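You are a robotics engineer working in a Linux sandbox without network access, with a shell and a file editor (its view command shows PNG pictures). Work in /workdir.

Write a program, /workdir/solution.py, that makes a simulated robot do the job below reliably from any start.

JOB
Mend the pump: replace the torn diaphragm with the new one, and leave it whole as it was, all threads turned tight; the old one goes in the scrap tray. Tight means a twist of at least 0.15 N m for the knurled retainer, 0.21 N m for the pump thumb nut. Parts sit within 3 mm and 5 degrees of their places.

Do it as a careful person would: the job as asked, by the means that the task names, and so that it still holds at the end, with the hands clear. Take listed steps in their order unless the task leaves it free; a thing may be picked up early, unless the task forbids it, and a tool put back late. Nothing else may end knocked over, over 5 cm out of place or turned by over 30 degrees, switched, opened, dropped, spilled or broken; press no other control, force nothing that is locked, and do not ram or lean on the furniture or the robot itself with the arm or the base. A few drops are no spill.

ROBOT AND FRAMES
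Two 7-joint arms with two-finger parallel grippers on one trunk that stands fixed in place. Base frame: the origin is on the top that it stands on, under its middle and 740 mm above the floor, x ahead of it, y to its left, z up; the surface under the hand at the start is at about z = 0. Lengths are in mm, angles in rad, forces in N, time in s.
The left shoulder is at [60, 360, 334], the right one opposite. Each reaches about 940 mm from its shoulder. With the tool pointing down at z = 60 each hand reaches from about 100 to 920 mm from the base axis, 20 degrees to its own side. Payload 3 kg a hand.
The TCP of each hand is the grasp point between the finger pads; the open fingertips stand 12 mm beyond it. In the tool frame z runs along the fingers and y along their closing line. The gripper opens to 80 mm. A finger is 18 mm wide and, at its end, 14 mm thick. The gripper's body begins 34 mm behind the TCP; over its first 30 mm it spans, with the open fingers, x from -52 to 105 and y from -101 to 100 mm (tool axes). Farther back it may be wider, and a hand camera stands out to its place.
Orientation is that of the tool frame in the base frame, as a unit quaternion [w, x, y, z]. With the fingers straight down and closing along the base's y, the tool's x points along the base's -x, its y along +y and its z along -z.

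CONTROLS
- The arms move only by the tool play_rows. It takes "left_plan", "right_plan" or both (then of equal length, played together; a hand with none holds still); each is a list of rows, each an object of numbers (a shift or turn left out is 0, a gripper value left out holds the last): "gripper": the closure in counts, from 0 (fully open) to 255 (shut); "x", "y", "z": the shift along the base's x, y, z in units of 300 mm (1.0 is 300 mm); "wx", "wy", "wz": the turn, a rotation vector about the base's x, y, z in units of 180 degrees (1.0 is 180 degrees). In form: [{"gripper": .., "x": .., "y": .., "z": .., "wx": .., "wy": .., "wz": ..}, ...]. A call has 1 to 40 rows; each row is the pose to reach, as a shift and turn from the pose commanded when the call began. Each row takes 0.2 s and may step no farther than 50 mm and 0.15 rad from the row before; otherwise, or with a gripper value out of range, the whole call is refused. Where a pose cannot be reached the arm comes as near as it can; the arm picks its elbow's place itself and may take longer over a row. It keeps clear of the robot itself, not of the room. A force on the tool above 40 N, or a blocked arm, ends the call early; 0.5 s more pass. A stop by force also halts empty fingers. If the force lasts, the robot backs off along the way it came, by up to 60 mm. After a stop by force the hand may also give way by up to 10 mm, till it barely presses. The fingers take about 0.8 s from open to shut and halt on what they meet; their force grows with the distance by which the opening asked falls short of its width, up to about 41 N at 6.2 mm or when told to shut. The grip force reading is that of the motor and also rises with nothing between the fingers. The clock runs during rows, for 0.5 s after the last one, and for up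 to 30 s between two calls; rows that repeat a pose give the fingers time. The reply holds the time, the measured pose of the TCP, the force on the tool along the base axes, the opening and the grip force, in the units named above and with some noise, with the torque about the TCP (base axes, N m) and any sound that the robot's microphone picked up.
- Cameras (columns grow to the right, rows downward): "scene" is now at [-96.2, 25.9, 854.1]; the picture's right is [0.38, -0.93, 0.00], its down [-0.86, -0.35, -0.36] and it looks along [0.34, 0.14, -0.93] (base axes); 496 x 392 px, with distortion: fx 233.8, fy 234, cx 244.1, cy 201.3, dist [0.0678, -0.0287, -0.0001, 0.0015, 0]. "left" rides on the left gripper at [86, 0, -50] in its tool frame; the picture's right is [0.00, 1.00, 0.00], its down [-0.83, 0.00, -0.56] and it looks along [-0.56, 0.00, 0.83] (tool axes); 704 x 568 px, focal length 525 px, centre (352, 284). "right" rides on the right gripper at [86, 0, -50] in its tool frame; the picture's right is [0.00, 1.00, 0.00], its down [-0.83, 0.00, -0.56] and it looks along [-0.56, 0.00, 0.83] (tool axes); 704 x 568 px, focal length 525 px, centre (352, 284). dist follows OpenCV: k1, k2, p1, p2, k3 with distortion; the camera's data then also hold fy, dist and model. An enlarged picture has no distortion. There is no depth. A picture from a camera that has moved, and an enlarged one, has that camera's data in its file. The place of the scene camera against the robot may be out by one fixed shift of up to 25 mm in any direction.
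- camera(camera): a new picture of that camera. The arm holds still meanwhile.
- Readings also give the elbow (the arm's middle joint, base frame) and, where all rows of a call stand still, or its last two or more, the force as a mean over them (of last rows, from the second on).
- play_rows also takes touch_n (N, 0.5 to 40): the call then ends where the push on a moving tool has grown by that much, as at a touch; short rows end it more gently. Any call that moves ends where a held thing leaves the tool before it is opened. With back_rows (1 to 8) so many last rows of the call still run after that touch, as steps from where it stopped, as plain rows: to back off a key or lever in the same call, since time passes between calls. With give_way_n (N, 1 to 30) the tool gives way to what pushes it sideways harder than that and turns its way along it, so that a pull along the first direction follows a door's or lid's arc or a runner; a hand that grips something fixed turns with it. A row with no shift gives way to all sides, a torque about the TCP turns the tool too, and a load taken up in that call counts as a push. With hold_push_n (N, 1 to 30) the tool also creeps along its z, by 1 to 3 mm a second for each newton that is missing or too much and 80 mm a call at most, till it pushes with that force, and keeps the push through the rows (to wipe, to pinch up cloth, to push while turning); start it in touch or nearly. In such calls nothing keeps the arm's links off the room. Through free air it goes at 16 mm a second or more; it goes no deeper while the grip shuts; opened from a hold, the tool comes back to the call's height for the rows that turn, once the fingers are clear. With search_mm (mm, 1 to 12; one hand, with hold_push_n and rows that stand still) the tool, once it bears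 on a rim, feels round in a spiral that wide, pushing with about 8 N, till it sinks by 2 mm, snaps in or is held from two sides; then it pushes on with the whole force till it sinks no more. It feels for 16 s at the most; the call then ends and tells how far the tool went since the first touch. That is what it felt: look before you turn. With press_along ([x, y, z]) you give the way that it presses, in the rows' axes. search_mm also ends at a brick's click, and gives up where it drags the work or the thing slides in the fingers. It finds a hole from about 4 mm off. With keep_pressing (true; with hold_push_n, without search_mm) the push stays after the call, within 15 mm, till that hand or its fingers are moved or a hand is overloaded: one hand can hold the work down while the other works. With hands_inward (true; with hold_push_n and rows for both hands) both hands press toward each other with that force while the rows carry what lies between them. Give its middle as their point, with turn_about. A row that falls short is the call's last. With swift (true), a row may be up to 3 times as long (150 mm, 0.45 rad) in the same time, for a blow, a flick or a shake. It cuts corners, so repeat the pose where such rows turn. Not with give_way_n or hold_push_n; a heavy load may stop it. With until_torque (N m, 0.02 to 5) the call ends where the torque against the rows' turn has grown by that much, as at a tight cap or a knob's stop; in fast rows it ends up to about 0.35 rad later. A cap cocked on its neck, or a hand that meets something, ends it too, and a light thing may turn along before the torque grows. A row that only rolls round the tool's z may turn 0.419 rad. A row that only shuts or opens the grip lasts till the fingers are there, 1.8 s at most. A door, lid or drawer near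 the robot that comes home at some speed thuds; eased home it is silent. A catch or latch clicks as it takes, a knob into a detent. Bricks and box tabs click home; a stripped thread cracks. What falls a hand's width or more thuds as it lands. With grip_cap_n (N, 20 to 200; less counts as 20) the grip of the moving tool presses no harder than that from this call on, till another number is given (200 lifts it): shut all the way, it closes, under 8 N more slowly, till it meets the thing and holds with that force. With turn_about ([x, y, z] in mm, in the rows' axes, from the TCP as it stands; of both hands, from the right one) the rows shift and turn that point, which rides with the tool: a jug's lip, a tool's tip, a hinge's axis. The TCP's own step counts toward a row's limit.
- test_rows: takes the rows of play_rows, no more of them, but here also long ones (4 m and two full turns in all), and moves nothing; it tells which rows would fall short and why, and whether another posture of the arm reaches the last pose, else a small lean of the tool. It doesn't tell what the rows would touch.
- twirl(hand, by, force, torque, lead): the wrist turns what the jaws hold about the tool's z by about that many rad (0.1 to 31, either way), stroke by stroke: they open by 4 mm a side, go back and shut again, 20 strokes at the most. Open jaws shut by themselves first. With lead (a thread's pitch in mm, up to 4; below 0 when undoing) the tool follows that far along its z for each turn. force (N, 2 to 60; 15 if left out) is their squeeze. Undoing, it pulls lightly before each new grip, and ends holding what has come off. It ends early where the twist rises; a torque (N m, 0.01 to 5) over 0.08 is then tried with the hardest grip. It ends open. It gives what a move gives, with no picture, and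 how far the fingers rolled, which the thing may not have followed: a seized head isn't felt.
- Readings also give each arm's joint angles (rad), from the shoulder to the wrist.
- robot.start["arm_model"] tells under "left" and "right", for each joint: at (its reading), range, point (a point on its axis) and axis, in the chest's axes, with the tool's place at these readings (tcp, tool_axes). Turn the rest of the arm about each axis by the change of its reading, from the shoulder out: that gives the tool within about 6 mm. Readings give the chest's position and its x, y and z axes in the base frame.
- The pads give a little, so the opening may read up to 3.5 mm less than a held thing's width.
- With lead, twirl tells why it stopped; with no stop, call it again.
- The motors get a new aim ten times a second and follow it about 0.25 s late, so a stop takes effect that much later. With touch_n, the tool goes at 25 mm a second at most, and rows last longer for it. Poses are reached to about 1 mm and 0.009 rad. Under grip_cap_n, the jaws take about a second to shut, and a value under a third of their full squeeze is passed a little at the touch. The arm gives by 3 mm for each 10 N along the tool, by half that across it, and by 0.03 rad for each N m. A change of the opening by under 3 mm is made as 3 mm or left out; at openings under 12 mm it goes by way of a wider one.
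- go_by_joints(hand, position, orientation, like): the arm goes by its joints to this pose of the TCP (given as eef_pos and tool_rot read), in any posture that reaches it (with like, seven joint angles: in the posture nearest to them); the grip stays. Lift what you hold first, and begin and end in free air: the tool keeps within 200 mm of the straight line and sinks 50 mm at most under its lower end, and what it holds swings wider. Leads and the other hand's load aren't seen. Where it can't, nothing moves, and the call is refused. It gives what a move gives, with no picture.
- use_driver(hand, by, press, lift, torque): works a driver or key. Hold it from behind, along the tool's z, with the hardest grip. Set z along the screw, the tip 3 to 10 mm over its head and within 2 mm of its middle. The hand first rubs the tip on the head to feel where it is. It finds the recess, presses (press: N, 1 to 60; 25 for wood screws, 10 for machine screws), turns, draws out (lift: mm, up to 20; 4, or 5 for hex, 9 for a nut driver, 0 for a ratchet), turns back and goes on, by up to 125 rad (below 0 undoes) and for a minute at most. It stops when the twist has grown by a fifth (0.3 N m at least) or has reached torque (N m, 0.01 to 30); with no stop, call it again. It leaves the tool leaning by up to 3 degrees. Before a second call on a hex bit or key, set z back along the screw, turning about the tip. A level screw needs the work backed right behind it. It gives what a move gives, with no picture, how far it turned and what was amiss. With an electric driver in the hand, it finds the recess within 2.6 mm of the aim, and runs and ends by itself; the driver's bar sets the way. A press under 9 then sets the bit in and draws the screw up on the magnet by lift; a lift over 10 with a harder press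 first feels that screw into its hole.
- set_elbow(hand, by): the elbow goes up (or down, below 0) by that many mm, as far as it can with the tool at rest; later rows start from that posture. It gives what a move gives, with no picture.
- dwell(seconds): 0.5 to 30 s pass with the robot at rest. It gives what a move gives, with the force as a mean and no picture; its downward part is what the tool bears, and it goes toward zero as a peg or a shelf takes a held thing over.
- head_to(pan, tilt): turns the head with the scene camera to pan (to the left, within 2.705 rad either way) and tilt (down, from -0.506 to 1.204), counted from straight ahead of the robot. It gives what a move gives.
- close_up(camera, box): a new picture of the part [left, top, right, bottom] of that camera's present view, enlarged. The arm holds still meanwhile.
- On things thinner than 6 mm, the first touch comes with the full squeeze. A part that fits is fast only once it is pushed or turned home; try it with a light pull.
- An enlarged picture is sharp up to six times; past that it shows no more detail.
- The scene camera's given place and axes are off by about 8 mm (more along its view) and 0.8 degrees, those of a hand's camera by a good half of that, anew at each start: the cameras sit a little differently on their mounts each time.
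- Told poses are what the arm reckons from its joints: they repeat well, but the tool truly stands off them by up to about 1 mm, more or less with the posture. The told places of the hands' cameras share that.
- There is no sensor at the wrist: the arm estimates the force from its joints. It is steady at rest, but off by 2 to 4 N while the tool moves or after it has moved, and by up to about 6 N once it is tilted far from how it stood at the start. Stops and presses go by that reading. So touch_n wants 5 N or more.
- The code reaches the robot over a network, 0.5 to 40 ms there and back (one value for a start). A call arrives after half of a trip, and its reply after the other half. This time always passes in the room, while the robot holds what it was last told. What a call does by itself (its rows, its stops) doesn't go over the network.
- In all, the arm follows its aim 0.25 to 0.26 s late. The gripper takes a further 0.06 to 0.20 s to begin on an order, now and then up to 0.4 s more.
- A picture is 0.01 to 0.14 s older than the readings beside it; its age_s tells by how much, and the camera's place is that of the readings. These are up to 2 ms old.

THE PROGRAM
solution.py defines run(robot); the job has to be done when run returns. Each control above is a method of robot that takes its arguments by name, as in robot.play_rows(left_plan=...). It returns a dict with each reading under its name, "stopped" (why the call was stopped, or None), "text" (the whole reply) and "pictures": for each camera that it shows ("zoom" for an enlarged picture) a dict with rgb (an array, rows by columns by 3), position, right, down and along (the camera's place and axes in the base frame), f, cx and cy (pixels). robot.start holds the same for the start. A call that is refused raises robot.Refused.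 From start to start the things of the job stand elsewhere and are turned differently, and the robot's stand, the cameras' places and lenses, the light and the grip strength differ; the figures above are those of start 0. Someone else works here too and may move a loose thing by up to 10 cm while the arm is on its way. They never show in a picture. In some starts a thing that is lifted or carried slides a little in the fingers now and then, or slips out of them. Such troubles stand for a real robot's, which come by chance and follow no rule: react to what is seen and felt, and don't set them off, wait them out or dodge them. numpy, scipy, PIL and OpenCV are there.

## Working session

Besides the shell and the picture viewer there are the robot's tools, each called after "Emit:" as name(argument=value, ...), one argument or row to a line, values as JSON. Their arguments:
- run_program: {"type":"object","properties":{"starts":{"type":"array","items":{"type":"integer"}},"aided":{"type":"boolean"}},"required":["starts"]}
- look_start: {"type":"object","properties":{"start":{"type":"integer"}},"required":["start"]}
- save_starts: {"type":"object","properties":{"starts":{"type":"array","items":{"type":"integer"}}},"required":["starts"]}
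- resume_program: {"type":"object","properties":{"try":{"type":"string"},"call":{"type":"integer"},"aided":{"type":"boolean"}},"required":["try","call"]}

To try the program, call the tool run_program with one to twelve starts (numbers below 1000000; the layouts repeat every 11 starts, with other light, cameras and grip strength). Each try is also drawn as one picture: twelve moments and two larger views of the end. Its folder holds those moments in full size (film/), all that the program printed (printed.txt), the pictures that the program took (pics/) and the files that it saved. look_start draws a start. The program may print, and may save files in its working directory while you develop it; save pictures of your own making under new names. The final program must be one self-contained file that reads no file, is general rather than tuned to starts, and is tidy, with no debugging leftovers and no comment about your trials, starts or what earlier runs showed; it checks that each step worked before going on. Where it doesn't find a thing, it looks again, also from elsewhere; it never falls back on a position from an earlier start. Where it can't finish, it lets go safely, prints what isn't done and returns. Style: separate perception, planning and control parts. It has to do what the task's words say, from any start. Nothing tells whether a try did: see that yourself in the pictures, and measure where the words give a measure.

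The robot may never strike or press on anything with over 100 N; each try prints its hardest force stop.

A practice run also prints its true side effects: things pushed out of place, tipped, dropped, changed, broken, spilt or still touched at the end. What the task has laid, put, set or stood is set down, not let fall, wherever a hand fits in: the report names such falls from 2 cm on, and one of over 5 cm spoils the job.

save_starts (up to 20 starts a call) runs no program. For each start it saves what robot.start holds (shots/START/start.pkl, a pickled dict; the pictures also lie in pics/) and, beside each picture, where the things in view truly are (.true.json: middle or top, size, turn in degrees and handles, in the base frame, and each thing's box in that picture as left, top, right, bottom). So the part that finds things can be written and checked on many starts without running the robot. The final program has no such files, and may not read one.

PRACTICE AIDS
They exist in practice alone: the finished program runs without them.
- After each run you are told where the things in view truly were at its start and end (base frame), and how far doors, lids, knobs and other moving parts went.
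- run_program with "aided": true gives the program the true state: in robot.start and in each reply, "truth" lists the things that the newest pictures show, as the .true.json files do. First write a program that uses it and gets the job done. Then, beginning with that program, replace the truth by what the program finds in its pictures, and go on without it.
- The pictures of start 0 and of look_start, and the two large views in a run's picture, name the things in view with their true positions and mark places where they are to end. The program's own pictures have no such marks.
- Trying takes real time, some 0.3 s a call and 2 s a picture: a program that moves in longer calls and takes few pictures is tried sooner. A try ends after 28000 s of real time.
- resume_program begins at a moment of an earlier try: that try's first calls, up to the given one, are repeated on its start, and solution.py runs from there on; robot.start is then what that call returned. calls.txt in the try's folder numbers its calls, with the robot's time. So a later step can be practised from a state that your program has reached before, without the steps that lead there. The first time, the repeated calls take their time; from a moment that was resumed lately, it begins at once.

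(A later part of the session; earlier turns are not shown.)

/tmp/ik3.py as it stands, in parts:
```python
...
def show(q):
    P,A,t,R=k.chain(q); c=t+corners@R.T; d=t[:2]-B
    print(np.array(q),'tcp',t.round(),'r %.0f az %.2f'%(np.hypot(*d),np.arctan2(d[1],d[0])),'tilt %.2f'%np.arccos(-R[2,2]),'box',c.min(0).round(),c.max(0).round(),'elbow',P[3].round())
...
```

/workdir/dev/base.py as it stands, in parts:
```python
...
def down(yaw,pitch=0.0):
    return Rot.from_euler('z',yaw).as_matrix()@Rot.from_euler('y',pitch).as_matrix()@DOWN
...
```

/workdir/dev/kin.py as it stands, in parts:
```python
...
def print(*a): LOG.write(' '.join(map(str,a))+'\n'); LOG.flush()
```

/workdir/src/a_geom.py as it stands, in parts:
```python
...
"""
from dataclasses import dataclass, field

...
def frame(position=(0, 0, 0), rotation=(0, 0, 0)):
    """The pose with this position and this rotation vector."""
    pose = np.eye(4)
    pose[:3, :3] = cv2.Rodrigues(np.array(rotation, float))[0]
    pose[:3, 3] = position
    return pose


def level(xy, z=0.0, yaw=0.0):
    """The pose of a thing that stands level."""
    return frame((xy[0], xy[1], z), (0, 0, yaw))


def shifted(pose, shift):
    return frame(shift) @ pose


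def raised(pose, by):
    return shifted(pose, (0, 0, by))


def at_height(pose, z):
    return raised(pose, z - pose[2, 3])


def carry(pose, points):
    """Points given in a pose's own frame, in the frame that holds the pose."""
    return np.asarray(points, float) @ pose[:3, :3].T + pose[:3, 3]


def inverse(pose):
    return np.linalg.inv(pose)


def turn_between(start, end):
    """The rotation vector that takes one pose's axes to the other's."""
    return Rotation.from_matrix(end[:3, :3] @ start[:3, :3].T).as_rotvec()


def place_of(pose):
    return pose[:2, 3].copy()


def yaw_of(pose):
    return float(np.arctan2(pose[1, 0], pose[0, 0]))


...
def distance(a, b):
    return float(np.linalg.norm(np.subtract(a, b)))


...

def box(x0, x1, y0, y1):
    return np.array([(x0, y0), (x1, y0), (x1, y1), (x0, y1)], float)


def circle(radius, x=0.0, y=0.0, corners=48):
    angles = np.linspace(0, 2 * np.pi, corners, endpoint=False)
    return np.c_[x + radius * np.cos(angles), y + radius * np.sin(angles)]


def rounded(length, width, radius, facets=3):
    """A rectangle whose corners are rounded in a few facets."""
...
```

```bash
cd /workdir && cat > src/b_parts.py <<'E'
# --------------------------------------------------------------------------------------------
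# The things of the job, each with its origin in the middle of its underside
# --------------------------------------------------------------------------------------------

@dataclass
class Solid:
    """An upright convex prism; without `edges` it only hides what lies behind it."""
    outline: np.ndarray
    foot: float
    top: float
    edges: bool = True

    def faces(self):
        sides = np.roll(self.outline, -1, 0) - self.outline
        normals = np.c_[sides[:, 1], -sides[:, 0], np.zeros(len(sides))]
        normals /= np.linalg.norm(normals, axis=1)[:, None]
        limits = np.r_[(normals[:, :2] * self.outline).sum(1), self.top, -self.foot]
        return np.vstack([normals, (0, 0, 1), (0, 0, -1)]), limits

    def corners(self):
        return np.vstack([lifted(self.outline, z) for z in (self.foot, self.top)])

    def gaps(self, points):
        """How far the points lie outside, at the least."""
        normals, limits = self.faces()
        return (points @ normals.T - limits).max(-1)

    def hides(self, points, eye):
        """Which points cannot be seen from the eye because this solid is in between."""
        normals, limits = self.faces()
        room = limits - 0.15 - points @ normals.T
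        speed = (eye - points) @ normals.T
        when = room / np.where(np.abs(speed) < 1e-9, 1e-9, speed)
        enters = np.where(speed < 0, when, 0).max(1)
        leaves = np.where(speed >= 0, when, 1).min(1)
        return enters < leaves


class Shape:
    """Solids, and flat outlines on them, sampled as points along their edges.

    The top of the first solid is the face by whose outline and colour the shape is known.
    """

    def __init__(self, solids, marks=()):
        self.solids, self.marks = list(solids), list(marks)
        lines = [(solid.outline, z) for solid in self.solids if solid.edges
                 for z in (solid.top, solid.foot)] + self.marks
        samples = [self._sample(outline, z) for outline, z in lines]
        self.points, self.tangents = (np.vstack(part) for part in zip(*samples))
        self.top = self.solids[0].top
        rim = samples[0][0]
        self.face = (0.8 * rim + 0.2 * rim.mean(0))[::max(1, len(rim) // 24)]

    @staticmethod
    def _sample(outline, z, spacing=2.0):
        sides = np.roll(outline, -1, 0) - outline
        lengths = np.linalg.norm(sides, axis=1)
        count = int(np.clip(lengths.sum() / spacing, 20, 160))
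        along = (np.arange(count) + 0.5) * lengths.sum() / count
        side = np.searchsorted(np.cumsum(lengths), along)
        tangents = sides[side] / lengths[side, None]
        points = outline[side] + tangents * (along - (np.cumsum(lengths) - lengths)[side])[:, None]
        return lifted(points, z), lifted(tangents, 0.0)

    @staticmethod
    def joined(members):
        """One shape from several, each given with its shift."""
        solids = [Solid(s.outline + shift[:2], s.foot + shift[2], s.top + shift[2], s.edges)
                  for shape, shift in members for s in shape.solids]
        marks = [(outline + shift[:2], z + shift[2])
                 for shape, shift in members for outline, z in shape.marks]
        return Shape(solids, marks)

    def shown(self, points, eye):
        return ~np.any([solid.hides(points, eye) for solid in self.solids], axis=0)

    def gaps(self, points):
        return np.min([solid.gaps(points) for solid in self.solids], axis=0)


# Colours as ranges of log(red / green) and log(green / blue), counted from those of the table.
TABLE = ((-0.10, -0.16), (0.10, 0.16))
GREY = ((-0.40, -0.55), (-0.09, -0.12))
BEIGE = ((-0.30, -0.32), (-0.07, 0.00))
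BROWN = ((-0.17, -0.30), (0.20, 0.15))
BLUE = ((-3.0, -3.0), (-0.20, -0.46))
GREEN = ((-3.0, -0.20), (-0.40, 3.0))
RED = ((0.25, -3.0), (3.0, 0.10))

STUD_X, STUD_TOP, SCREW_TOP = 44.0, 142.0, 90.0
FINGERTIP = 12.0


@dataclass(eq=False)
class Thing:
    """`period` is the turn after which it looks the same: 0 if it is round."""
    name: str
    shape: Shape
    colour: tuple
    period: float
    pose: np.ndarray = None


@dataclass
class Thread:
    """`sweep` is the turn that the hand has room for, `torque` what counts as tight (N m)."""
    pitch: float
    turns: float
    sweep: float
    torque: float


@dataclass(eq=False)
class Part(Thing):
    """A part of the pump.

    `seat` is its pose on the pump, turned as the hand has to hold it; `pin` is the height of
    the stud or screw that it goes over; `grip` is the TCP's height over its underside, and
    `lowest` the least height of the TCP at which the hand clears the pump.
    """
    width: float = 0.0
    grip: float = 0.0
    seat: np.ndarray = None
    pin: float = STUD_TOP
    lowest: float = 99.0
    thread: Thread = None
    spot: np.ndarray = None


def plate(width, height, marks=()):
    holes = [circle(4.5, x) for x in (-STUD_X, STUD_X)]
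    return Shape([Solid(rounded(112, width, 12), 0, height)],
                 [(outline, height) for outline in holes + list(marks)])


def ring(radius, bore, foot, top):
    return Shape([Solid(circle(radius), foot, top)], [(circle(bore), top)])


def make_nut(x):
    return Part("thumb nut", ring(14.2, 4.2, 3.5, 17), GREY, 0, width=28, grip=15,
                seat=level((x, 0), 131, 1.5), thread=Thread(1.25, 6.4, 3.0, 0.21))


def make_plates():
    """The plates from the top one down."""
    head = plate(50, 20)
    barbs = [box(x - 3.3, x + 3.3, -45, -31) for x in (-17.5, 17.5)]
    head = Shape(head.solids + [Solid(box(-23, 23, -45, -25), 5, 9.5, False)],
                 head.marks + [(barb, 10) for barb in barbs])
    gasket = plate(56, 4, [circle(12, x) for x in (-17, 17)])
    valve = plate(48, 9, [circle(8, x) for x in (-17, 17)])
    chamber = plate(56, 16, [circle(19)])
    return [Part("pump head", head, BLUE, 2 * np.pi, width=50, grip=14, seat=level((0, 0), 111)),
            Part("head gasket", gasket, GREEN, np.pi, width=55, grip=5, seat=level((0, 0), 107)),
            Part("valve plate", valve, BEIGE, np.pi, width=48, grip=13.3, seat=level((0, 0), 98)),
            Part("chamber plate", chamber, GREY, np.pi, width=56, grip=17, seat=level((0, 0), 82))]


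def make_retainer():
    return Part("retainer", ring(13.15, 3.2, 0, 13), GREY, 0, width=26, grip=13,
                seat=level((0, 0), 82, 0.75), pin=SCREW_TOP, thread=Thread(0.8, 6.2, 1.5, 0.15))


def make_diaphragm(name, colour):
    return Part(name, ring(26, 3.6, 0, 4), colour, 0, width=50.5, grip=7,
                seat=level((0, 0), 78, 0.62), pin=SCREW_TOP, lowest=85)


def make_tray():
    return Thing("scrap tray", Shape([Solid(rounded(130, 130, 10), 0, 35)]), RED, np.pi / 2)


class Pump(Thing):
    """The pump's body with the parts that are on it; x points from the stack to the motor."""
    BASE = box(-65, 155, -55, 55)
    TAIL = np.array([-65.0, 0.0, 0.0])
    MOTOR_GRIP, MOTOR_WIDTH = level((125, 0), 38), 54.6
    BODY = Shape([Solid(BASE, 0, 6),
                  Solid(box(-58, 58, -32, 32), 6, 66, False),
                  Solid(box(58, 146, -27, 27), 12, 65, False),
                  Solid(circle(22), 66, 78),
                  Solid(circle(2.5, corners=12), 78, SCREW_TOP, False)]
                 + [Solid(circle(4, x, corners=12), 66, STUD_TOP - 1, False)
                    for x in (-STUD_X, STUD_X)],
                 [(circle(3.15, x), STUD_TOP) for x in (-STUD_X, STUD_X)])

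    def __init__(self, parts):
        super().__init__("pump", self.BODY, GREY, 2 * np.pi)
        self.parts = list(parts)
        self._rebuild()

    def add(self, part):
        self.parts.append(part)
        self._rebuild()

    def remove(self, part):
        self.parts.remove(part)
        self._rebuild()

    def seat_of(self, part):
        return self.pose @ part.seat

    def _rebuild(self):
        plates = sorted((p for p in self.parts if p.period), key=lambda p: -p.seat[2, 3])
        rings = [part for part in self.parts if not part.period]
        self.colour = plates[0].colour if plates else (BLUE[0], GREY[1])
        self.shape = Shape.joined([(part.shape, part.seat[:3, 3]) for part in plates]
                                  + [(self.BODY, np.zeros(3))]
                                  + [(part.shape, part.seat[:3, 3]) for part in rings])


E
python3 - <<'E'
s=open('/workdir/src/a_geom.py').read()
s=s.replace('''def box(x0''','''def lifted(outline, z):
    return np.c_[outline, np.full(len(outline), float(z))]


def box(x0''')
s=s.replace("from dataclasses import dataclass, field","import copy\nfrom dataclasses import dataclass")
open('/workdir/src/a_geom.py','w').write(s)
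E
cat > src/c_percept.py <<'E'
# --------------------------------------------------------------------------------------------
# Perception
#
# Things are found by fitting their edges to a picture of a hand camera.  A hand's frame has its
# origin at the TCP, z from the fingertips toward the wrist and x toward the camera.
# --------------------------------------------------------------------------------------------

def chroma(rgb):
    logs = np.log(rgb + 4)
    return logs[..., :2] - logs[..., 1:]


class Eye:
    """A hand camera.  `mount` is how it sits against its told place, good to `error` mm."""

    def __init__(self):
        self.mount, self.error = np.eye(4), 5.0
        self.table = None

    def learn_table(self, views):
        """Take the commonest warm colour in the pictures for that of the table."""
        colours = np.vstack([chroma(view.rgb[::4, ::4]).reshape(-1, 2) for view in views])
        colours = colours[(colours > (0.05, 0.1)).all(1)]
        self.table = np.median(colours, 0)
        for _ in range(3):
            self.table = np.median(colours[(np.abs(colours - self.table) < (0.06, 0.1)).all(1)], 0)

    def has(self, colour, rgb):
        relative = chroma(rgb) - self.table
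        return ((relative > colour[0]) & (relative < colour[1])).all(-1)


class View:
    """One picture of a hand camera, with the hand's pose and opening at that time."""

    def __init__(self, picture, eye, hand, opening):
        self.eye, self.hand = eye, hand
        self.rgb = cv2.GaussianBlur(np.asarray(picture["rgb"], np.float32), (0, 0), 0.9)
        self.focal = picture["f"]
        self.centre = np.array([picture["cx"], picture["cy"]]) - 0.5
        axes = np.c_[picture["right"], picture["down"], picture["along"]]
        self.told = frame(picture["position"], Rotation.from_matrix(axes).as_rotvec())
        self.open = np.zeros(self.rgb.shape[:2], np.uint8)
        self.open[3:-3, 3:-3] = 1
        slack = eye.error
        finger = lifted(box(-9 - slack, 9 + slack, -1 - slack, 15 + slack), 0) + (0, opening / 2, 0)
        finger = np.vstack([finger + (0, 0, -9.5 - slack), finger + (0, 0, 25)])
        for side in (1, -1):
            self.paint(self.open, carry(hand, finger * (1, side, 1)), 0)

    @property
    def camera(self):
        return self.told @ self.eye.mount

    def paint(self, image, points, value, grown=0):
        """Fill the outline of a convex body's corners in an image."""
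        hull = cv2.convexHull(self.project(points).round().astype(np.int32))
        cv2.fillConvexPoly(image, hull, value)
        cv2.polylines(image, [hull], True, value, 2 * grown + 1)

    def without(self, shape, pose):
        """This view, less what a shape covers."""
        view = copy.copy(self)
        view.open = self.open.copy()
        for solid in shape.solids:
            self.paint(view.open, carry(pose, solid.corners()), 0, grown=6)
        return view

    def project(self, points, camera=None):
        local = carry(inverse(self.camera if camera is None else camera), points)
        return self.centre + self.focal * local[..., :2] / np.maximum(local[..., 2:], 1.0)

    @staticmethod
    def sample(image, pixels):
        grid = np.atleast_2d(pixels[..., 0]), np.atleast_2d(pixels[..., 1])
        values = cv2.remap(image, *(g.astype(np.float32) for g in grid), cv2.INTER_LINEAR)
        return values.reshape(pixels.shape[:-1] + image.shape[2:])

    def shows(self, pixels):
        return self.sample(self.open, pixels) > 0

    def pixels_per_mm(self, point):
        return self.focal / distance(point, self.camera[:3, 3])

    def visible(self, shape, pose, points):
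        """Which of a shape's points this picture can show."""
        eye = carry(inverse(pose), self.camera[:3, 3])
        return shape.shown(points, eye) & self.shows(self.project(carry(pose, points)))

    def coloured(self, thing, pose):
        """The share of a thing's face that has its colour."""
        face = thing.shape.face
        seen = self.visible(thing.shape, pose, face)
        colours = self.sample(self.rgb, self.project(carry(pose, face)))[seen]
        return float(self.eye.has(thing.colour, colours).mean()) if seen.any() else 0.0


@dataclass
class Match:
    """Edge points of a shape, each with the line in a picture on which it was found."""
    view: View
    points: np.ndarray
    normals: np.ndarray
    offsets: np.ndarray
    expected: int

    def errors(self, pose, mount):
        pixels = self.view.project(carry(pose, self.points), self.view.told @ mount)
        return (pixels * self.normals).sum(1) - self.offsets


@dataclass
class Sighting:
    """Where a shape was seen; `support` is the share of its edges that the picture bears out."""
    pose: np.ndarray
    support: float
    match: Match


def match_edges(view, shape, pose, reach):
    """Look across each edge of the shape, up to `reach` pixels, for an edge in the picture."""
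    seen = view.visible(shape, pose, shape.points)
    points, tangents = shape.points[seen], shape.tangents[seen]
    if len(points) < 12:
        return Match(view, np.zeros((0, 3)), np.zeros((0, 2)), np.zeros(0), 1)
    pixels = view.project(carry(pose, points))
    along = view.project(carry(pose, points + 0.1 * tangents)) - pixels
    along /= np.linalg.norm(along, axis=1)[:, None] + 1e-9
    normals = np.c_[along[:, 1], -along[:, 0]]
    steps = np.arange(-np.ceil(reach) - 1.5, np.ceil(reach) + 1.6, 0.5)
    line = pixels[:, None] + steps[None, :, None] * normals[:, None]
    profile = np.mean([view.sample(view.rgb, line + k * along[:, None])
                       for k in (-2, -1, 0, 1, 2)], 0)
    profile /= profile.mean(1, keepdims=True) + 16
    slope = np.linalg.norm(profile[:, 2:] - profile[:, :-2], axis=2)
    before, here, after, steps = slope[:, :-2], slope[:, 1:-1], slope[:, 2:], steps[2:-2]
    peak = (here >= before) & (here > after) & (here > 0.035)
    worth = peak * np.sqrt(here) * np.exp(-(steps / reach) ** 2)
    rows, best = np.arange(len(points)), worth.argmax(1)
    before, here, after = before[rows, best], here[rows, best], after[rows, best]
    shift = steps[best] + 0.25 * (after - before) / np.maximum(2 * here - before - after, 1e-6)
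    found = peak[rows, best] & view.shows(pixels + shift[:, None] * normals)
    offsets = (pixels * normals).sum(1) + shift
    return Match(view, points[found], normals[found], offsets[found], len(points))


def adjust(errors, values, spread, tolerance):
    """Robust least squares for values that are about zero within `spread`; 0 holds one fixed."""
    spread = np.array(spread, float)
    basis = np.diag(spread)[spread > 0]
    x = values[spread > 0] / spread[spread > 0]
    for _ in range(3):
        now = errors(x @ basis)
        jacobian = np.array([errors((x + 1e-3 * e) @ basis) - now for e in np.eye(len(x))]).T / 1e-3
        weights = 0.1 / (1 + (now / tolerance) ** 2) ** 2
        x = x - np.linalg.solve(jacobian.T @ (weights[:, None] * jacobian) + np.eye(len(x)),
                                jacobian.T @ (weights * now) + x)
    return x @ basis


def fit(view, shape, guess, spread, slack):
    """Move a shape that lies within `slack` mm of its picture onto it.

    `spread` tells how far it may shift along, and turn about, its own axes.
    """
    scale = view.pixels_per_mm(carry(guess, (0, 0, shape.top)))
    tolerance = max(1.0, 0.25 * scale)
    change, pose = np.zeros(6), guess
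    for reach in np.geomspace(max(2 * tolerance, slack * scale), 1.5 * tolerance, 5):
        match = match_edges(view, shape, pose, reach)
        if len(match.points) < 12:
            return Sighting(guess, 0.0, match)
        change = adjust(lambda x: match.errors(guess @ frame(x[:3], x[3:]), view.eye.mount),
                        change, spread, reach / 2)
        pose = guess @ frame(change[:3], change[3:])
    near = np.abs(match.errors(pose, view.eye.mount)) < tolerance
    return Sighting(pose, near.sum() / match.expected, match)


def best_of(sightings):
    return max(filter(None, sightings), key=lambda sighting: sighting.support, default=None)


def credible(view, thing, sighting):
    if sighting.support >= 0.5 and view.coloured(thing, sighting.pose) >= 0.6:
        return sighting
    return None


def confirm(view, thing, guess, slack=2.5):
    """The thing if it stands level at about this pose, else None."""
    spread = (4, 4, 0.7 * view.eye.error, 0, 0, 0.06 if thing.period else 0)
    return credible(view, thing, fit(view, thing.shape, guess, spread, slack))


def plan_fields(view, thing, centre, half, cell):
    """Edge strength in eight directions, and the thing's colour, on a level square of cells."""
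    ticks = np.arange(-half, half + 1) * cell
    x, y = np.meshgrid(centre[0] + ticks, centre[1] + ticks)
    pixels = view.project(np.dstack([x, y, np.full_like(x, centre[2])]))
    blur = max(0.3, 0.4 * cell * view.pixels_per_mm(centre))
    plan = view.sample(cv2.GaussianBlur(view.rgb, (0, 0), blur), pixels)
    shown = cv2.erode(view.shows(pixels).astype(np.uint8), np.ones((3, 3)))
    dx, dy = (cv2.Sobel(np.log(plan + 16), cv2.CV_32F, *d, scale=0.125) for d in ((1, 0), (0, 1)))
    cos2, sin2 = (dx * dx - dy * dy).sum(2), 2 * (dx * dy).sum(2)
    strength = shown * np.hypot(cos2, sin2) / (np.hypot(cos2, sin2) + 0.06 ** 2)
    angle = np.arctan2(sin2, cos2) / 2
    edges = [cv2.GaussianBlur(strength * np.cos(angle - k * np.pi / 8) ** 8, (0, 0), 0.8)
             for k in range(8)]
    return edges, (shown * view.eye.has(thing.colour, plan)).astype(np.float32)


def scan(view, thing, guess, radius, avoid):
    """Slide the thing's face over the picture, at every turn; gives the likeliest poses."""
    shape, cell = thing.shape, 2.0 if thing.period else 1.25
    on_top = shape.points[:, 2] == shape.top
    stride = max(1, on_top.sum() // 70)
    points, tangents = shape.points[on_top][::stride], shape.tangents[on_top][::stride]
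    span = int(radius / cell)
    margin = int(np.linalg.norm(points[:, :2], axis=1).max() / cell) + 2
    edges, colour = plan_fields(view, thing, carry(guess, (0, 0, shape.top)), span + margin, cell)
    ticks = np.arange(-span, span + 1) * cell
    x, y = np.meshgrid(guess[0, 3] + ticks, guess[1, 3] + ticks)
    allowed = np.all([np.hypot(x - p[0], y - p[1]) > 12 for p in avoid], axis=0)

    def mean_over(fields, spots):
        corners = np.round(spots[:, :2] / cell).astype(int) + margin
        return sum(field[j:j + len(x), i:i + len(x)]
                   for field, (i, j) in zip(fields, corners)) / len(spots)

    found = []
    for turn in np.arange(-0.5, 0.499, 0.07 / (thing.period or 0.07)) * thing.period:
        turned = level((0, 0), 0, yaw_of(guess) + turn)
        along = carry(turned, tangents)
        directions = np.round(np.arctan2(along[:, 0], -along[:, 1]) * 8 / np.pi).astype(int) % 8
        score = allowed * mean_over([edges[d] for d in directions], carry(turned, points))
        score *= 0.2 + mean_over([colour] * len(shape.face), carry(turned, shape.face))
        j, i = np.unravel_index(score.argmax(), score.shape)
        found.append((score[j, i], shifted(turned, (x[j, i], y[j, i], guess[2, 3]))))
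    return [pose for _, pose in sorted(found, key=lambda entry: -entry[0])[:4]]


def seek(view, thing, guess, radius, heights, avoid=()):
    """The thing if it lies within `radius` of the guess at one of the heights, else None."""
    sightings = []
    for z in heights:
        for pose in scan(view, thing, level(place_of(guess), z, yaw_of(guess)), radius, avoid):
            sightings.append(confirm(view, thing, pose, slack=4))
            if thing.period > np.pi:
                sightings.append(confirm(view, thing, pose @ level((0, 0), 0, np.pi), slack=4))
    return best_of(sightings)


def in_hand(view, part, hold):
    """The pose of a held part in the hand's frame, or None if it is not about as expected."""
    spread = (3, 0.7, 3, 0.01, 0.08, 0.01 if part.period else 0)
    slides = [frame((0, 0, -down), (0, tilt, 0)) for down, tilt in
              ((0, 0), (3, 0), (6, 0), (9, 0), (2, 0.15), (2, -0.15))]
    sighting = best_of(credible(view, part, fit(view, part.shape, view.hand @ slide @ hold,
                                                spread, 2.0)) for slide in slides)
    return inverse(view.hand) @ sighting.pose if sighting else None


def calibrate(sightings, thing, height):
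    """Find how a camera sits from several views of a thing that stands level at a known height.

    Gives the thing's pose.
    """
    views = [sighting.match.view for sighting in sightings]
    matches = [sighting.match for sighting in sightings]
    eye, guess = views[0].eye, at_height(sightings[0].pose, height)
    spread = (20, 20, 0, 0, 0, 0.1 if thing.period else 0) + (3.0,) * 3 + (0.005,) * 3
    values, pose = np.zeros(12), guess
    for tolerance in (300, 10, 1.5, 1.0, 0.8):
        if tolerance <= 1:
            matches = [match_edges(view, thing.shape, pose, 2.5) for view in views]

        def errors(x):
            moved, mount = guess @ frame(x[:3], x[3:6]), frame(x[6:9], x[9:])
            return np.concatenate([match.errors(moved, mount) for match in matches])

        values = adjust(errors, values, spread, tolerance)
        pose, eye.mount = guess @ frame(values[:3], values[3:6]), frame(values[6:9], values[9:])
    eye.error = 0.8
    return pose


class Space:
    """Where there is room.

    A point is free if some picture shows bare table, or a known thing, behind it and it lies
    in none of the known things.  Nothing on the table is taken to be taller than `TALLEST`.
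    """
    TALLEST = 280.0

    def __init__(self, views, things):
        self.things = things
        self.maps = [(view, self._gap_map(view)) for view in views]

    def _gap_map(self, view):
        """Each pixel's distance from the nearest one that shows something unknown."""
        clear = view.eye.has(TABLE, cv2.GaussianBlur(view.rgb, (0, 0), 1.5)).astype(np.uint8)
        for thing in self.things:
            for solid in thing.shape.solids if thing.pose is not None else ():
                view.paint(clear, carry(thing.pose, solid.corners()), 1, grown=12)
        clear = cv2.morphologyEx(clear, cv2.MORPH_CLOSE, np.ones((7, 7))) & view.open
        outside, inside = (cv2.distanceTransform(m, cv2.DIST_L2, 3) for m in (clear, 1 - clear))
        return outside - inside

    def gaps(self, points, ignore=()):
        """How far each point is from everything else, at the least."""
        gaps = points[..., 2] - self.TALLEST
        for view, gap_map in self.maps:
            depth = np.maximum(carry(inverse(view.camera), points)[..., 2], 0)
            gaps = np.maximum(gaps, view.sample(gap_map, view.project(points)) * depth / view.focal)
        for thing in self.things:
            if thing.pose is not None and thing not in ignore:
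                gaps = np.minimum(gaps, thing.shape.gaps(carry(inverse(thing.pose), points)))
        return gaps


E
cat > dev/off.py <<'E'
import pickle, glob, sys, json, time, os
for f in ('a_geom','b_parts','c_percept','d_plan'):
    if os.path.exists('/workdir/src/%s.py'%f): exec(open('/workdir/src/%s.py'%f).read())
np.set_printoptions(suppress=True,precision=2,linewidth=200)
CAM=np.eye(4); CAM[:3,:3]=np.c_[[0,-1,0],[-0.8277,0,0.5611],[-0.5611,0,-0.8277]]; CAM[:3,3]=[86,0,50]
def load(f,eye,opening=80):
    p,r=pickle.load(open(f,'rb')) if f.endswith('.pkl') else (dict(json.load(open(f[:-4]+'.json')),rgb=cv2.imread(f)[:,:,::-1]),{})
    told=np.eye(4); told[:3,:3]=np.c_[p['right'],p['down'],p['along']]; told[:3,3]=p['position']
    h=told@inverse(CAM); h=frame(h[:3,3],turn_between(np.eye(4),h))
    v=View(p,eye,h,opening); v.truth={t['name']:t for t in r.get('truth',[])}; return v
def tp(t): return level(t['centre'],t['foot_top_z'][0],np.radians(t['yaw']))
def draw(v,shape,pose,m=None,scale=1,crop=None):
    im=np.ascontiguousarray(v.rgb[:,:,::-1]).astype(np.uint8); im[v.open==0]//=2
    im=cv2.resize(im,None,fx=scale,fy=scale,interpolation=cv2.INTER_CUBIC)
    px=v.project(carry(pose,shape.points[v.visible(shape,pose,shape.points)]))
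    for p in px: cv2.circle(im,tuple(((p+.5)*scale*16-8).astype(int).tolist()),18,(0,0,255),-1,cv2.LINE_AA,4)
    if m is not None and len(m.points):
        ok=np.abs(m.errors(pose,v.eye.mount))<max(1,.25*v.pixels_per_mm(carry(pose,(0,0,shape.top))))
        for p in v.project(carry(pose,m.points[ok])): cv2.circle(im,tuple(((p+.5)*scale*16-8).astype(int).tolist()),20,(0,255,0),-1,cv2.LINE_AA,4)
    return np.ascontiguousarray(im[::-1,::-1])
def sheet(ims,cols,out='/tmp/a.png',sc=1):
    ims=[cv2.resize(i,None,fx=sc,fy=sc,interpolation=cv2.INTER_AREA) for i in ims]
    h=max(i.shape[0] for i in ims); w=max(i.shape[1] for i in ims); W=np.zeros((h*((len(ims)+cols-1)//cols),w*cols,3),np.uint8)
    for k,i in enumerate(ims): W[k//cols*h:k//cols*h+i.shape[0],k%cols*w:k%cols*w+i.shape[1]]=i
    cv2.imwrite(out,W)
def ps(p): return 'None' if p is None else '%s yaw %.2f rp %s'%(p[:3,3],np.degrees(yaw_of(p)),np.degrees(p[2,:2]))
def ss(s): return 'None' if s is None else ps(s.pose)+' sup %.2f n %d'%(s.support,s.match.expected)
def kit():
    nuts=[make_nut(44),make_nut(-44)]; plates=make_plates(); ret=make_retainer(); torn=make_diaphragm('torn',BROWN); new=make_diaphragm('new',GREY)
    return nuts,plates,ret,torn,new,Pump(nuts+plates+[ret,torn]),make_tray()
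E
cat > /tmp/t5.py <<'E'
exec(open('/workdir/dev/off.py').read())
nuts,plates,ret,torn,new,pump,tray=kit(); eye=Eye()
def R(n,name,op=80): return load('/workdir/runs/%s_start8/%s.pkl'%(n,name),eye,op)
vs=[R('012',n) for n in('cal0','cal1','full_h')]; eye.learn_table(vs); print(eye.table)
g=level((225,120),0,np.radians(-80)); S=[]
for v in vs:
    t=time.time(); s=seek(v,pump,g,25,[0]); print(ss(s),round(time.time()-t,2)); S.append(s)
P=calibrate(S,pump,0); print(ps(P),eye.mount[:3,3],np.degrees(turn_between(np.eye(4),eye.mount)))
ims=[]
def chk(v,thing,g,show=True):
    s=fit(v,thing.shape,g,(4,4,.56,0,0,.06 if thing.period else 0),2.5); print('  ',thing.name,ss(s),'col %.2f'%v.coloured(thing,s.pose))
    if show: ims.append(draw(v,thing.shape,s.pose,s.match))
    return s.pose
for v in vs: chk(v,pump,P,v is vs[0])
pump.pose=P
for n in nuts: chk(vs[2],n,pump.seat_of(n),False); pump.remove(n)
for p,r,n in zip(plates,('012','012','013','013'),('head','gasket','valve','chamber')):
    v=R(r,n+'_h'); print(n); chk(v,pump,P,False); q=chk(v,p,pump.seat_of(p),False); pump.remove(p)
    r='012' if n=='head' else '013'
    for k in('_grip','_up'):
        v=R(r,n+k,p.width); 
        if k=='_grip': hold=inverse(v.hand)@q; print('   expect',ps(hold))
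        h=in_hand(v,p,hold); print('   ',k,ps(h))
        if h is not None: s=fit(v,p.shape,v.hand@h,(3,.7,3,.01,.08,.01),1); print('       sup',s.support)
    ims.append(draw(v,p.shape,s.pose,s.match))
v=R('013','bare_h'); chk(v,pump,P); chk(v,ret,pump.seat_of(ret),False); pump.remove(ret)
v=R('014','torn_h'); s=seek(v,pump,P,30,[0]); print(ss(s)); P=chk(v,pump,s.pose if s else P,False); pump.pose=P; chk(v,torn,pump.seat_of(torn),False); pump.remove(torn)
v=R('014','seat',50); h=in_hand(v,torn,level((0,0),-10)); print('torn',ps(h)); chk(v.without(torn.shape,v.hand@h),pump,P)
for r,n,p,z in(('012','nut0_up',nuts[0],15),('012','nut1_up',nuts[0],15),('014','torn_grip',torn,10),('014','torn_up',torn,10),('014','ret_off',ret,17),('015','on0',ret,17)):
    v=R(r,n,p.width); h=in_hand(v,p,level((0,0),-z)); s=fit(v,p.shape,v.hand@(level((0,0),-z) if h is None else h),(3,.7,3,.01,.08,0),1); print(n,ps(h),s.support,s.match.expected,v.coloured(p,s.pose)); ims.append(draw(v,p.shape,s.pose,s.match))
for r,n,p,c in(('012','park330_-190',nuts[0],(300,-150)),('012','park450_-130',plates[0],(420,-150)),('013','park540_-130',plates[3],(500,-100)),('013','park350_-100',plates[1],(380,-130)),('013','park270_-110',plates[2],(300,-130)),('014','park300_-20',ret,(330,0))):
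    v=R(r,n); t=time.time(); s=seek(v,p,level(c,0,-1.2),110,[0]); print(n,ss(s),round(time.time()-t,2))
sheet(ims[:12],4,sc=.7)
E
python3 /tmp/t5.py
```

```text
[0.23 0.39]
None 0.83
[226.99 121.73   4.41] yaw -82.98 rp [0. 0.] sup 0.52 n 640 0.86
[228.52 126.31   4.43] yaw -82.68 rp [0. 0.] sup 0.71 n 575 0.85Traceback (most recent call last):
  File "/tmp/t5.py", line 8, in <module>
    P=calibrate(S,pump,0); print(ps(P),eye.mount[:3,3],np.degrees(turn_between(np.eye(4),eye.mount)))
  File "<string>", line 269, in calibrate
AttributeError: 'NoneType' object has no attribute 'match'
```

View /tmp/a.png

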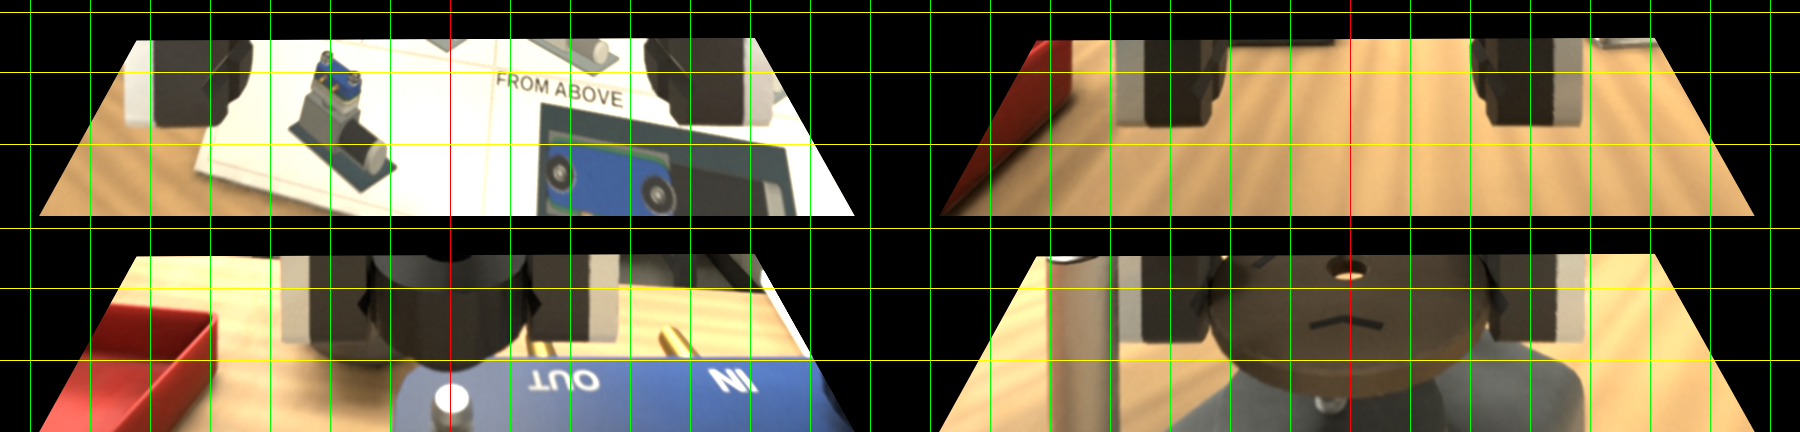

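```bash
cd /workdir && python3 - <<'E'
s=open('/workdir/src/b_parts.py').read()
old=s[s.index("    @staticmethod\n    def joined"):s.index("    def shown")]
new='''    @staticmethod
    def joined(members):
        """One shape from several, each given with its shift and whether its edges count."""
        solids = [Solid(s.outline + shift[:2], s.foot + shift[2], s.top + shift[2], s.edges and edges)
                  for shape, shift, edges in members for s in shape.solids]
        marks = [(outline + shift[:2], z + shift[2])
                 for shape, shift, edges in members if edges for outline, z in shape.marks]
        return Shape(solids, marks)

'''
s=s.replace(old,new)
old=s[s.index("        self.shape = Shape.joined"):]
new='''        members = [(part.shape, part.seat[:3, 3], part is plates[0]) for part in plates]
        members.append((self.BODY, np.zeros(3), True))
        members += [(part.shape, part.seat[:3, 3], True) for part in rings]
        self.shape = Shape.joined(members)


'''
s=s.replace(old,new)
open('/workdir/src/b_parts.py','w').write(s)
E
python3 /tmp/t5.py
```

```text
[0.23 0.39]
None 0.54
None 0.55
[228.6  125.68   4.71] yaw -82.60 rp [0. 0.] sup 0.68 n 417 0.57Traceback (most recent call last):
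  File "/tmp/t5.py", line 8, in <module>
    P=calibrate(S,pump,0); print(ps(P),eye.mount[:3,3],np.degrees(turn_between(np.eye(4),eye.mount)))
  File "<string>", line 269, in calibrate
AttributeError: 'NoneType' object has no attribute 'match'
```

View /tmp/a.png

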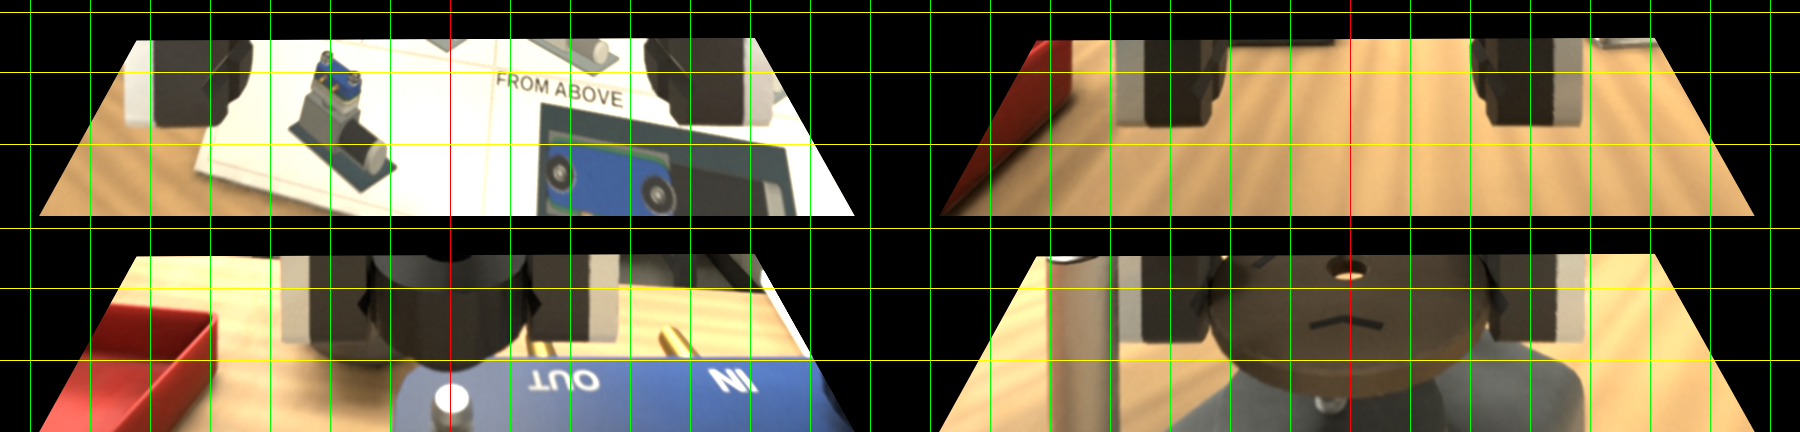

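```bash
cd /workdir && cat > /tmp/t6.py <<'E'
exec(open('/workdir/dev/off.py').read())
nuts,plates,ret,torn,new,pump,tray=kit(); eye=Eye()
def R(n,name,op=80): return load('/workdir/runs/%s_start8/%s.pkl'%(n,name),eye,op)
vs=[R('012',n) for n in('cal0','cal1')]; eye.learn_table(vs); ims=[]
for v in vs:
    for p in scan(v,pump,level((225,120),0,np.radians(-80)),25,()):
        s=fit(v,pump.shape,p,(4,4,3.5,0,0,.06),4); print(ps(p),'|',ss(s),v.coloured(pump,s.pose))
    s=fit(v,pump.shape,level((228,124),0,np.radians(-82.6)),(4,4,3.5,0,0,.06),4); print(ss(s))
    ims.append(draw(v,pump.shape,s.pose,s.match,scale=1.4))
sheet(ims,2)
E
python3 /tmp/t6.py
```

```text
[233. 120.   0.] yaw -83.53 rp [0. 0.] | [231.25 120.07   3.43] yaw -83.19 rp [0. 0.] sup 0.37 n 398 0.8888888888888888
[233. 120.   0.] yaw 96.95 rp [0. 0.] | [231.22 120.03   3.47] yaw 96.83 rp [0. 0.] sup 0.37 n 461 1.0
[233. 120.   0.] yaw 100.00 rp [0. 0.] | [231.23 120.05   3.44] yaw 96.87 rp [0. 0.] sup 0.37 n 461 1.0
[233. 120.   0.] yaw -79.52 rp [0. 0.] | [231.72 119.09   2.72] yaw -82.66 rp [0. 0.] sup 0.29 n 398 0.8888888888888888
[229.08 125.    -1.7 ] yaw -82.99 rp [0. 0.] sup 0.22 n 402
[225. 120.   0.] yaw 96.95 rp [0. 0.] | [226.8  120.9    3.98] yaw 96.94 rp [0. 0.] sup 0.35 n 447 0.9444444444444444
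[225. 120.   0.] yaw 92.94 rp [0. 0.] | [225.64 121.22   2.1 ] yaw 95.77 rp [0. 0.] sup 0.26 n 450 0.8823529411764706
[225. 120.   0.] yaw -83.53 rp [0. 0.] | [227.04 120.81   4.32] yaw -83.03 rp [0. 0.] sup 0.40 n 413 0.8888888888888888
[231. 118.   0.] yaw -91.55 rp [0. 0.] | [231.13 118.21   0.78] yaw -91.96 rp [0. 0.] sup 0.17 n 406 0.8888888888888888
[227.84 124.93  -0.87] yaw -83.02 rp [0. 0.] sup 0.32 n 416
```

View /tmp/a.png

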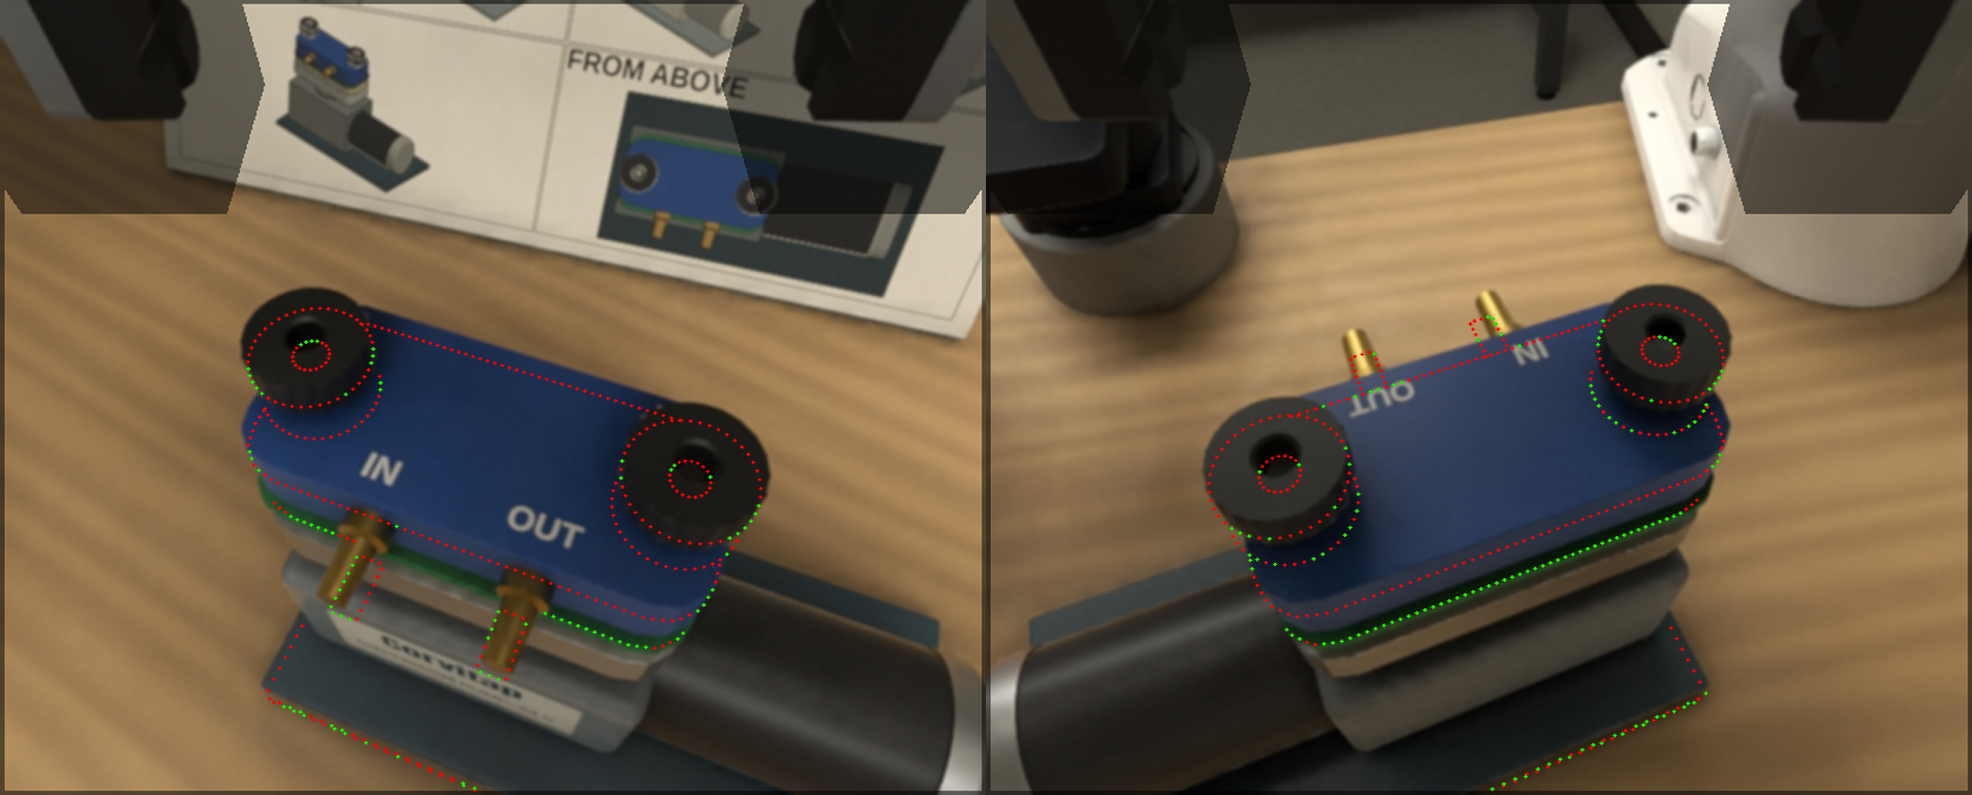

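```bash
cd /workdir && python3 - <<'E'
s=open('/workdir/src/c_percept.py').read()
old=s[s.index("def scan("):s.index("def in_hand(")]
new='''def template(view, shape, pose, whole):
    """Edge points as they fall on the plane of the shape's face, and their directions (0 to 7).

    Only the face's own edges keep their look when the shape is slid far.
    """
    eye = view.camera[:3, 3]
    chosen = (shape.shown(shape.points, carry(inverse(pose), eye)) if whole
              else shape.points[:, 2] == shape.top)
    chosen = np.flatnonzero(chosen)[::max(1, chosen.sum() // (140 if whole else 70))]
    rays = carry(pose, shape.points[chosen]) - eye
    spots = eye[:2] + rays[:, :2] * (pose[2, 3] + shape.top - eye[2]) / rays[:, 2:]
    along = shape.tangents[chosen] @ pose[:3, :3].T
    directions = np.round(np.arctan2(along[:, 0], -along[:, 1]) * 8 / np.pi).astype(int) % 8
    return spots - place_of(pose), directions


def scan(view, thing, guess, radius, turns, whole, avoid=()):
    """Slide a thing over the picture at each of some turns; gives poses, the likeliest first."""
    shape, cell = thing.shape, 2.0 if thing.period and not whole else 1.25
    poses = [guess @ level((0, 0), 0, turn) for turn in turns]
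    templates = [template(view, shape, pose, whole) for pose in poses]
    span = int(radius / cell)
    extent = max(np.abs(spots).max() for spots, _ in templates)
    margin = int(max(extent, np.linalg.norm(shape.face[:, :2], axis=1).max()) / cell) + 2
    edges, colour = plan_fields(view, thing, carry(guess, (0, 0, shape.top)), span + margin, cell)
    ticks = np.arange(-span, span + 1) * cell
    x, y = np.meshgrid(ticks, ticks)
    allowed = np.all([np.hypot(x + guess[0, 3] - p[0], y + guess[1, 3] - p[1]) > 12
                      for p in avoid], axis=0)

    def mean_over(fields, spots):
        corners = np.round(spots / cell).astype(int) + margin
        return sum(field[j:j + len(x), i:i + len(x)]
                   for field, (i, j) in zip(fields, corners)) / len(spots)

    found = []
    for pose, (spots, directions) in zip(poses, templates):
        face = carry(pose, shape.face)[:, :2] - place_of(pose)
        score = allowed * mean_over([edges[d] for d in directions], spots)
        score *= 0.2 + mean_over([colour] * len(face), face)
        j, i = np.unravel_index(score.argmax(), score.shape)
        found.append((score[j, i], shifted(pose, (x[j, i], y[j, i], 0))))
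    return [pose for _, pose in sorted(found, key=lambda entry: -entry[0])]


def seek_near(view, thing, guess, radius=12.0):
    """The thing if it stands level within `radius` of this pose and is turned alike."""
    turns = np.linspace(-0.07, 0.07, 5) if thing.period else [0.0]
    errors = (0, 4, -4) if view.eye.error > 2 else (0,)
    return best_of(confirm(view, thing, scan(view, thing, raised(guess, z), radius, turns, True)[0])
                   for z in errors)


def seek(view, thing, guess, radius, heights, avoid=()):
    """The thing if it stands level within `radius` of the guess at one of the heights."""
    period = min(thing.period, np.pi)
    turns = np.arange(-period / 2, period / 2, 0.07) if period else [0.0]
    flips = (0, np.pi) if thing.period > np.pi else (0,)
    return best_of(seek_near(view, thing, pose @ level((0, 0), 0, flip))
                   for z in heights
                   for pose in scan(view, thing, level(place_of(guess), z, yaw_of(guess)),
                                    radius, turns, False, avoid)[:2]
                   for flip in flips)


'''
s=s.replace(old,new)
open('/workdir/src/c_percept.py','w').write(s)
E
python3 /tmp/t5.py
```

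```text
[0.23 0.39]
[230.01 125.54   4.3 ] yaw -83.15 rp [0. 0.] sup 0.55 n 402 1.7
[226.65 125.54   4.6 ] yaw -82.98 rp [0. 0.] sup 0.72 n 416 1.59
[228.55 125.87   4.63] yaw -82.69 rp [0. 0.] sup 0.68 n 417 1.71
[228.23 124.65   0.  ] yaw -82.96 rp [0. 0.] [ 0.61 -2.99  2.64] [ 0.31 -0.06 -0.05]
   pump [228.17 124.9    0.01] yaw -83.02 rp [0. 0.] sup 0.60 n 402 col 1.00
   pump [228.3  124.69   0.22] yaw -83.04 rp [0. 0.] sup 0.74 n 417 col 0.89
   pump [228.34 124.33   0.02] yaw -82.68 rp [0. 0.] sup 0.70 n 417 col 1.00
   thumb nut [234.07  80.62 130.95] yaw 2.99 rp [0. 0.] sup 0.58 n 83 col 1.00
   thumb nut [222.7  168.23 130.98] yaw 2.99 rp [0. 0.] sup 0.56 n 87 col 1.00
head
   pump [228.26 124.39   0.52] yaw -82.61 rp [0. 0.] sup 0.70 n 331 col 0.96
   pump head [228.26 124.41 111.45] yaw -82.59 rp [0. 0.] sup 0.62 n 256 col 0.92
   expect [ -0.09  -0.19 -13.98] yaw 0.12 rp [ 0.49 -0.03]
    _grip [  0.45  -0.16 -13.46] yaw 0.14 rp [ 0.5  -0.06]
       sup 0.7352941176470589
    _up [  0.4   -0.09 -13.42] yaw 0.03 rp [ 0.42 -0.04]
       sup 0.6764705882352942
gasket
   pump [228.13 124.32   0.43] yaw -82.58 rp [0. 0.] sup 0.84 n 381 col 1.00
   head gasket [228.16 124.35 107.31] yaw -82.55 rp [0. 0.] sup 0.78 n 299 col 1.00
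   expect [-0.83 -0.64 -7.82] yaw 0.27 rp [0.28 0.01]
    _grip [ 0.01 -0.19 -7.49] yaw 0.38 rp [1.02 0.15]
       sup 0.6133333333333333
    _up [ 0.04 -0.18 -7.46] yaw 0.40 rp [1.01 0.15]
       sup 0.56
valve
   pump [228.68 123.97   0.92] yaw -82.67 rp [0. 0.] sup 0.77 n 348 col 1.00
   valve plate [228.71 124.01  98.72] yaw -82.67 rp [0. 0.] sup 0.72 n 263 col 1.00
   expect [ -0.42  -0.31 -12.9 ] yaw 0.31 rp [ 0.15 -0.08]
    _grip [  0.2   -0.26 -12.  ] yaw 0.30 rp [ 0.04 -0.05]
       sup 0.5934959349593496
    _up [ -0.37  -0.08 -12.24] yaw 0.40 rp [-0.43 -0.  ]
       sup 0.8064516129032258
chamber
   pump [227.48 123.75   0.37] yaw -82.63 rp [0. 0.] sup 0.81 n 367 col 1.00
   chamber plate [227.5  123.76  82.4 ] yaw -82.65 rp [0. 0.] sup 0.74 n 284 col 1.00
   expect [  0.5   -1.08 -18.11] yaw 0.08 rp [0.   0.17]
    _grip [  0.33  -0.24 -18.19] yaw 0.21 rp [0.17 0.14]
       sup 0.6714285714285714
    _up [  0.4   -0.19 -18.29] yaw 0.14 rp [0.32 0.09]
       sup 0.7285714285714285
   pump [227.7  124.39   0.15] yaw -82.62 rp [0. 0.] sup 0.69 n 297 col 1.00
   retainer [227.64 124.6   82.03] yaw -39.98 rp [0. 0.] sup 0.62 n 81 col 1.00
None
   pump [226.33 123.73   0.06] yaw -84.42 rp [0. 0.] sup 0.50 n 238 col 1.00
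   torn [226.1  123.5   78.09] yaw -48.90 rp [0. 0.] sup 0.68 n 137 col 0.89
torn NoneTraceback (most recent call last):
  File "/tmp/t5.py", line 28, in <module>
    v=R('014','seat',50); h=in_hand(v,torn,level((0,0),-10)); print('torn',ps(h)); chk(v.without(torn.shape,v.hand@h),pump,P)
                                                                                                            ~~~~~~^~
ValueError: matmul: Input operand 1 does not have enough dimensions (has 0, gufunc core with signature (n?,k),(k,m?)->(n?,m?) requires 1)
```

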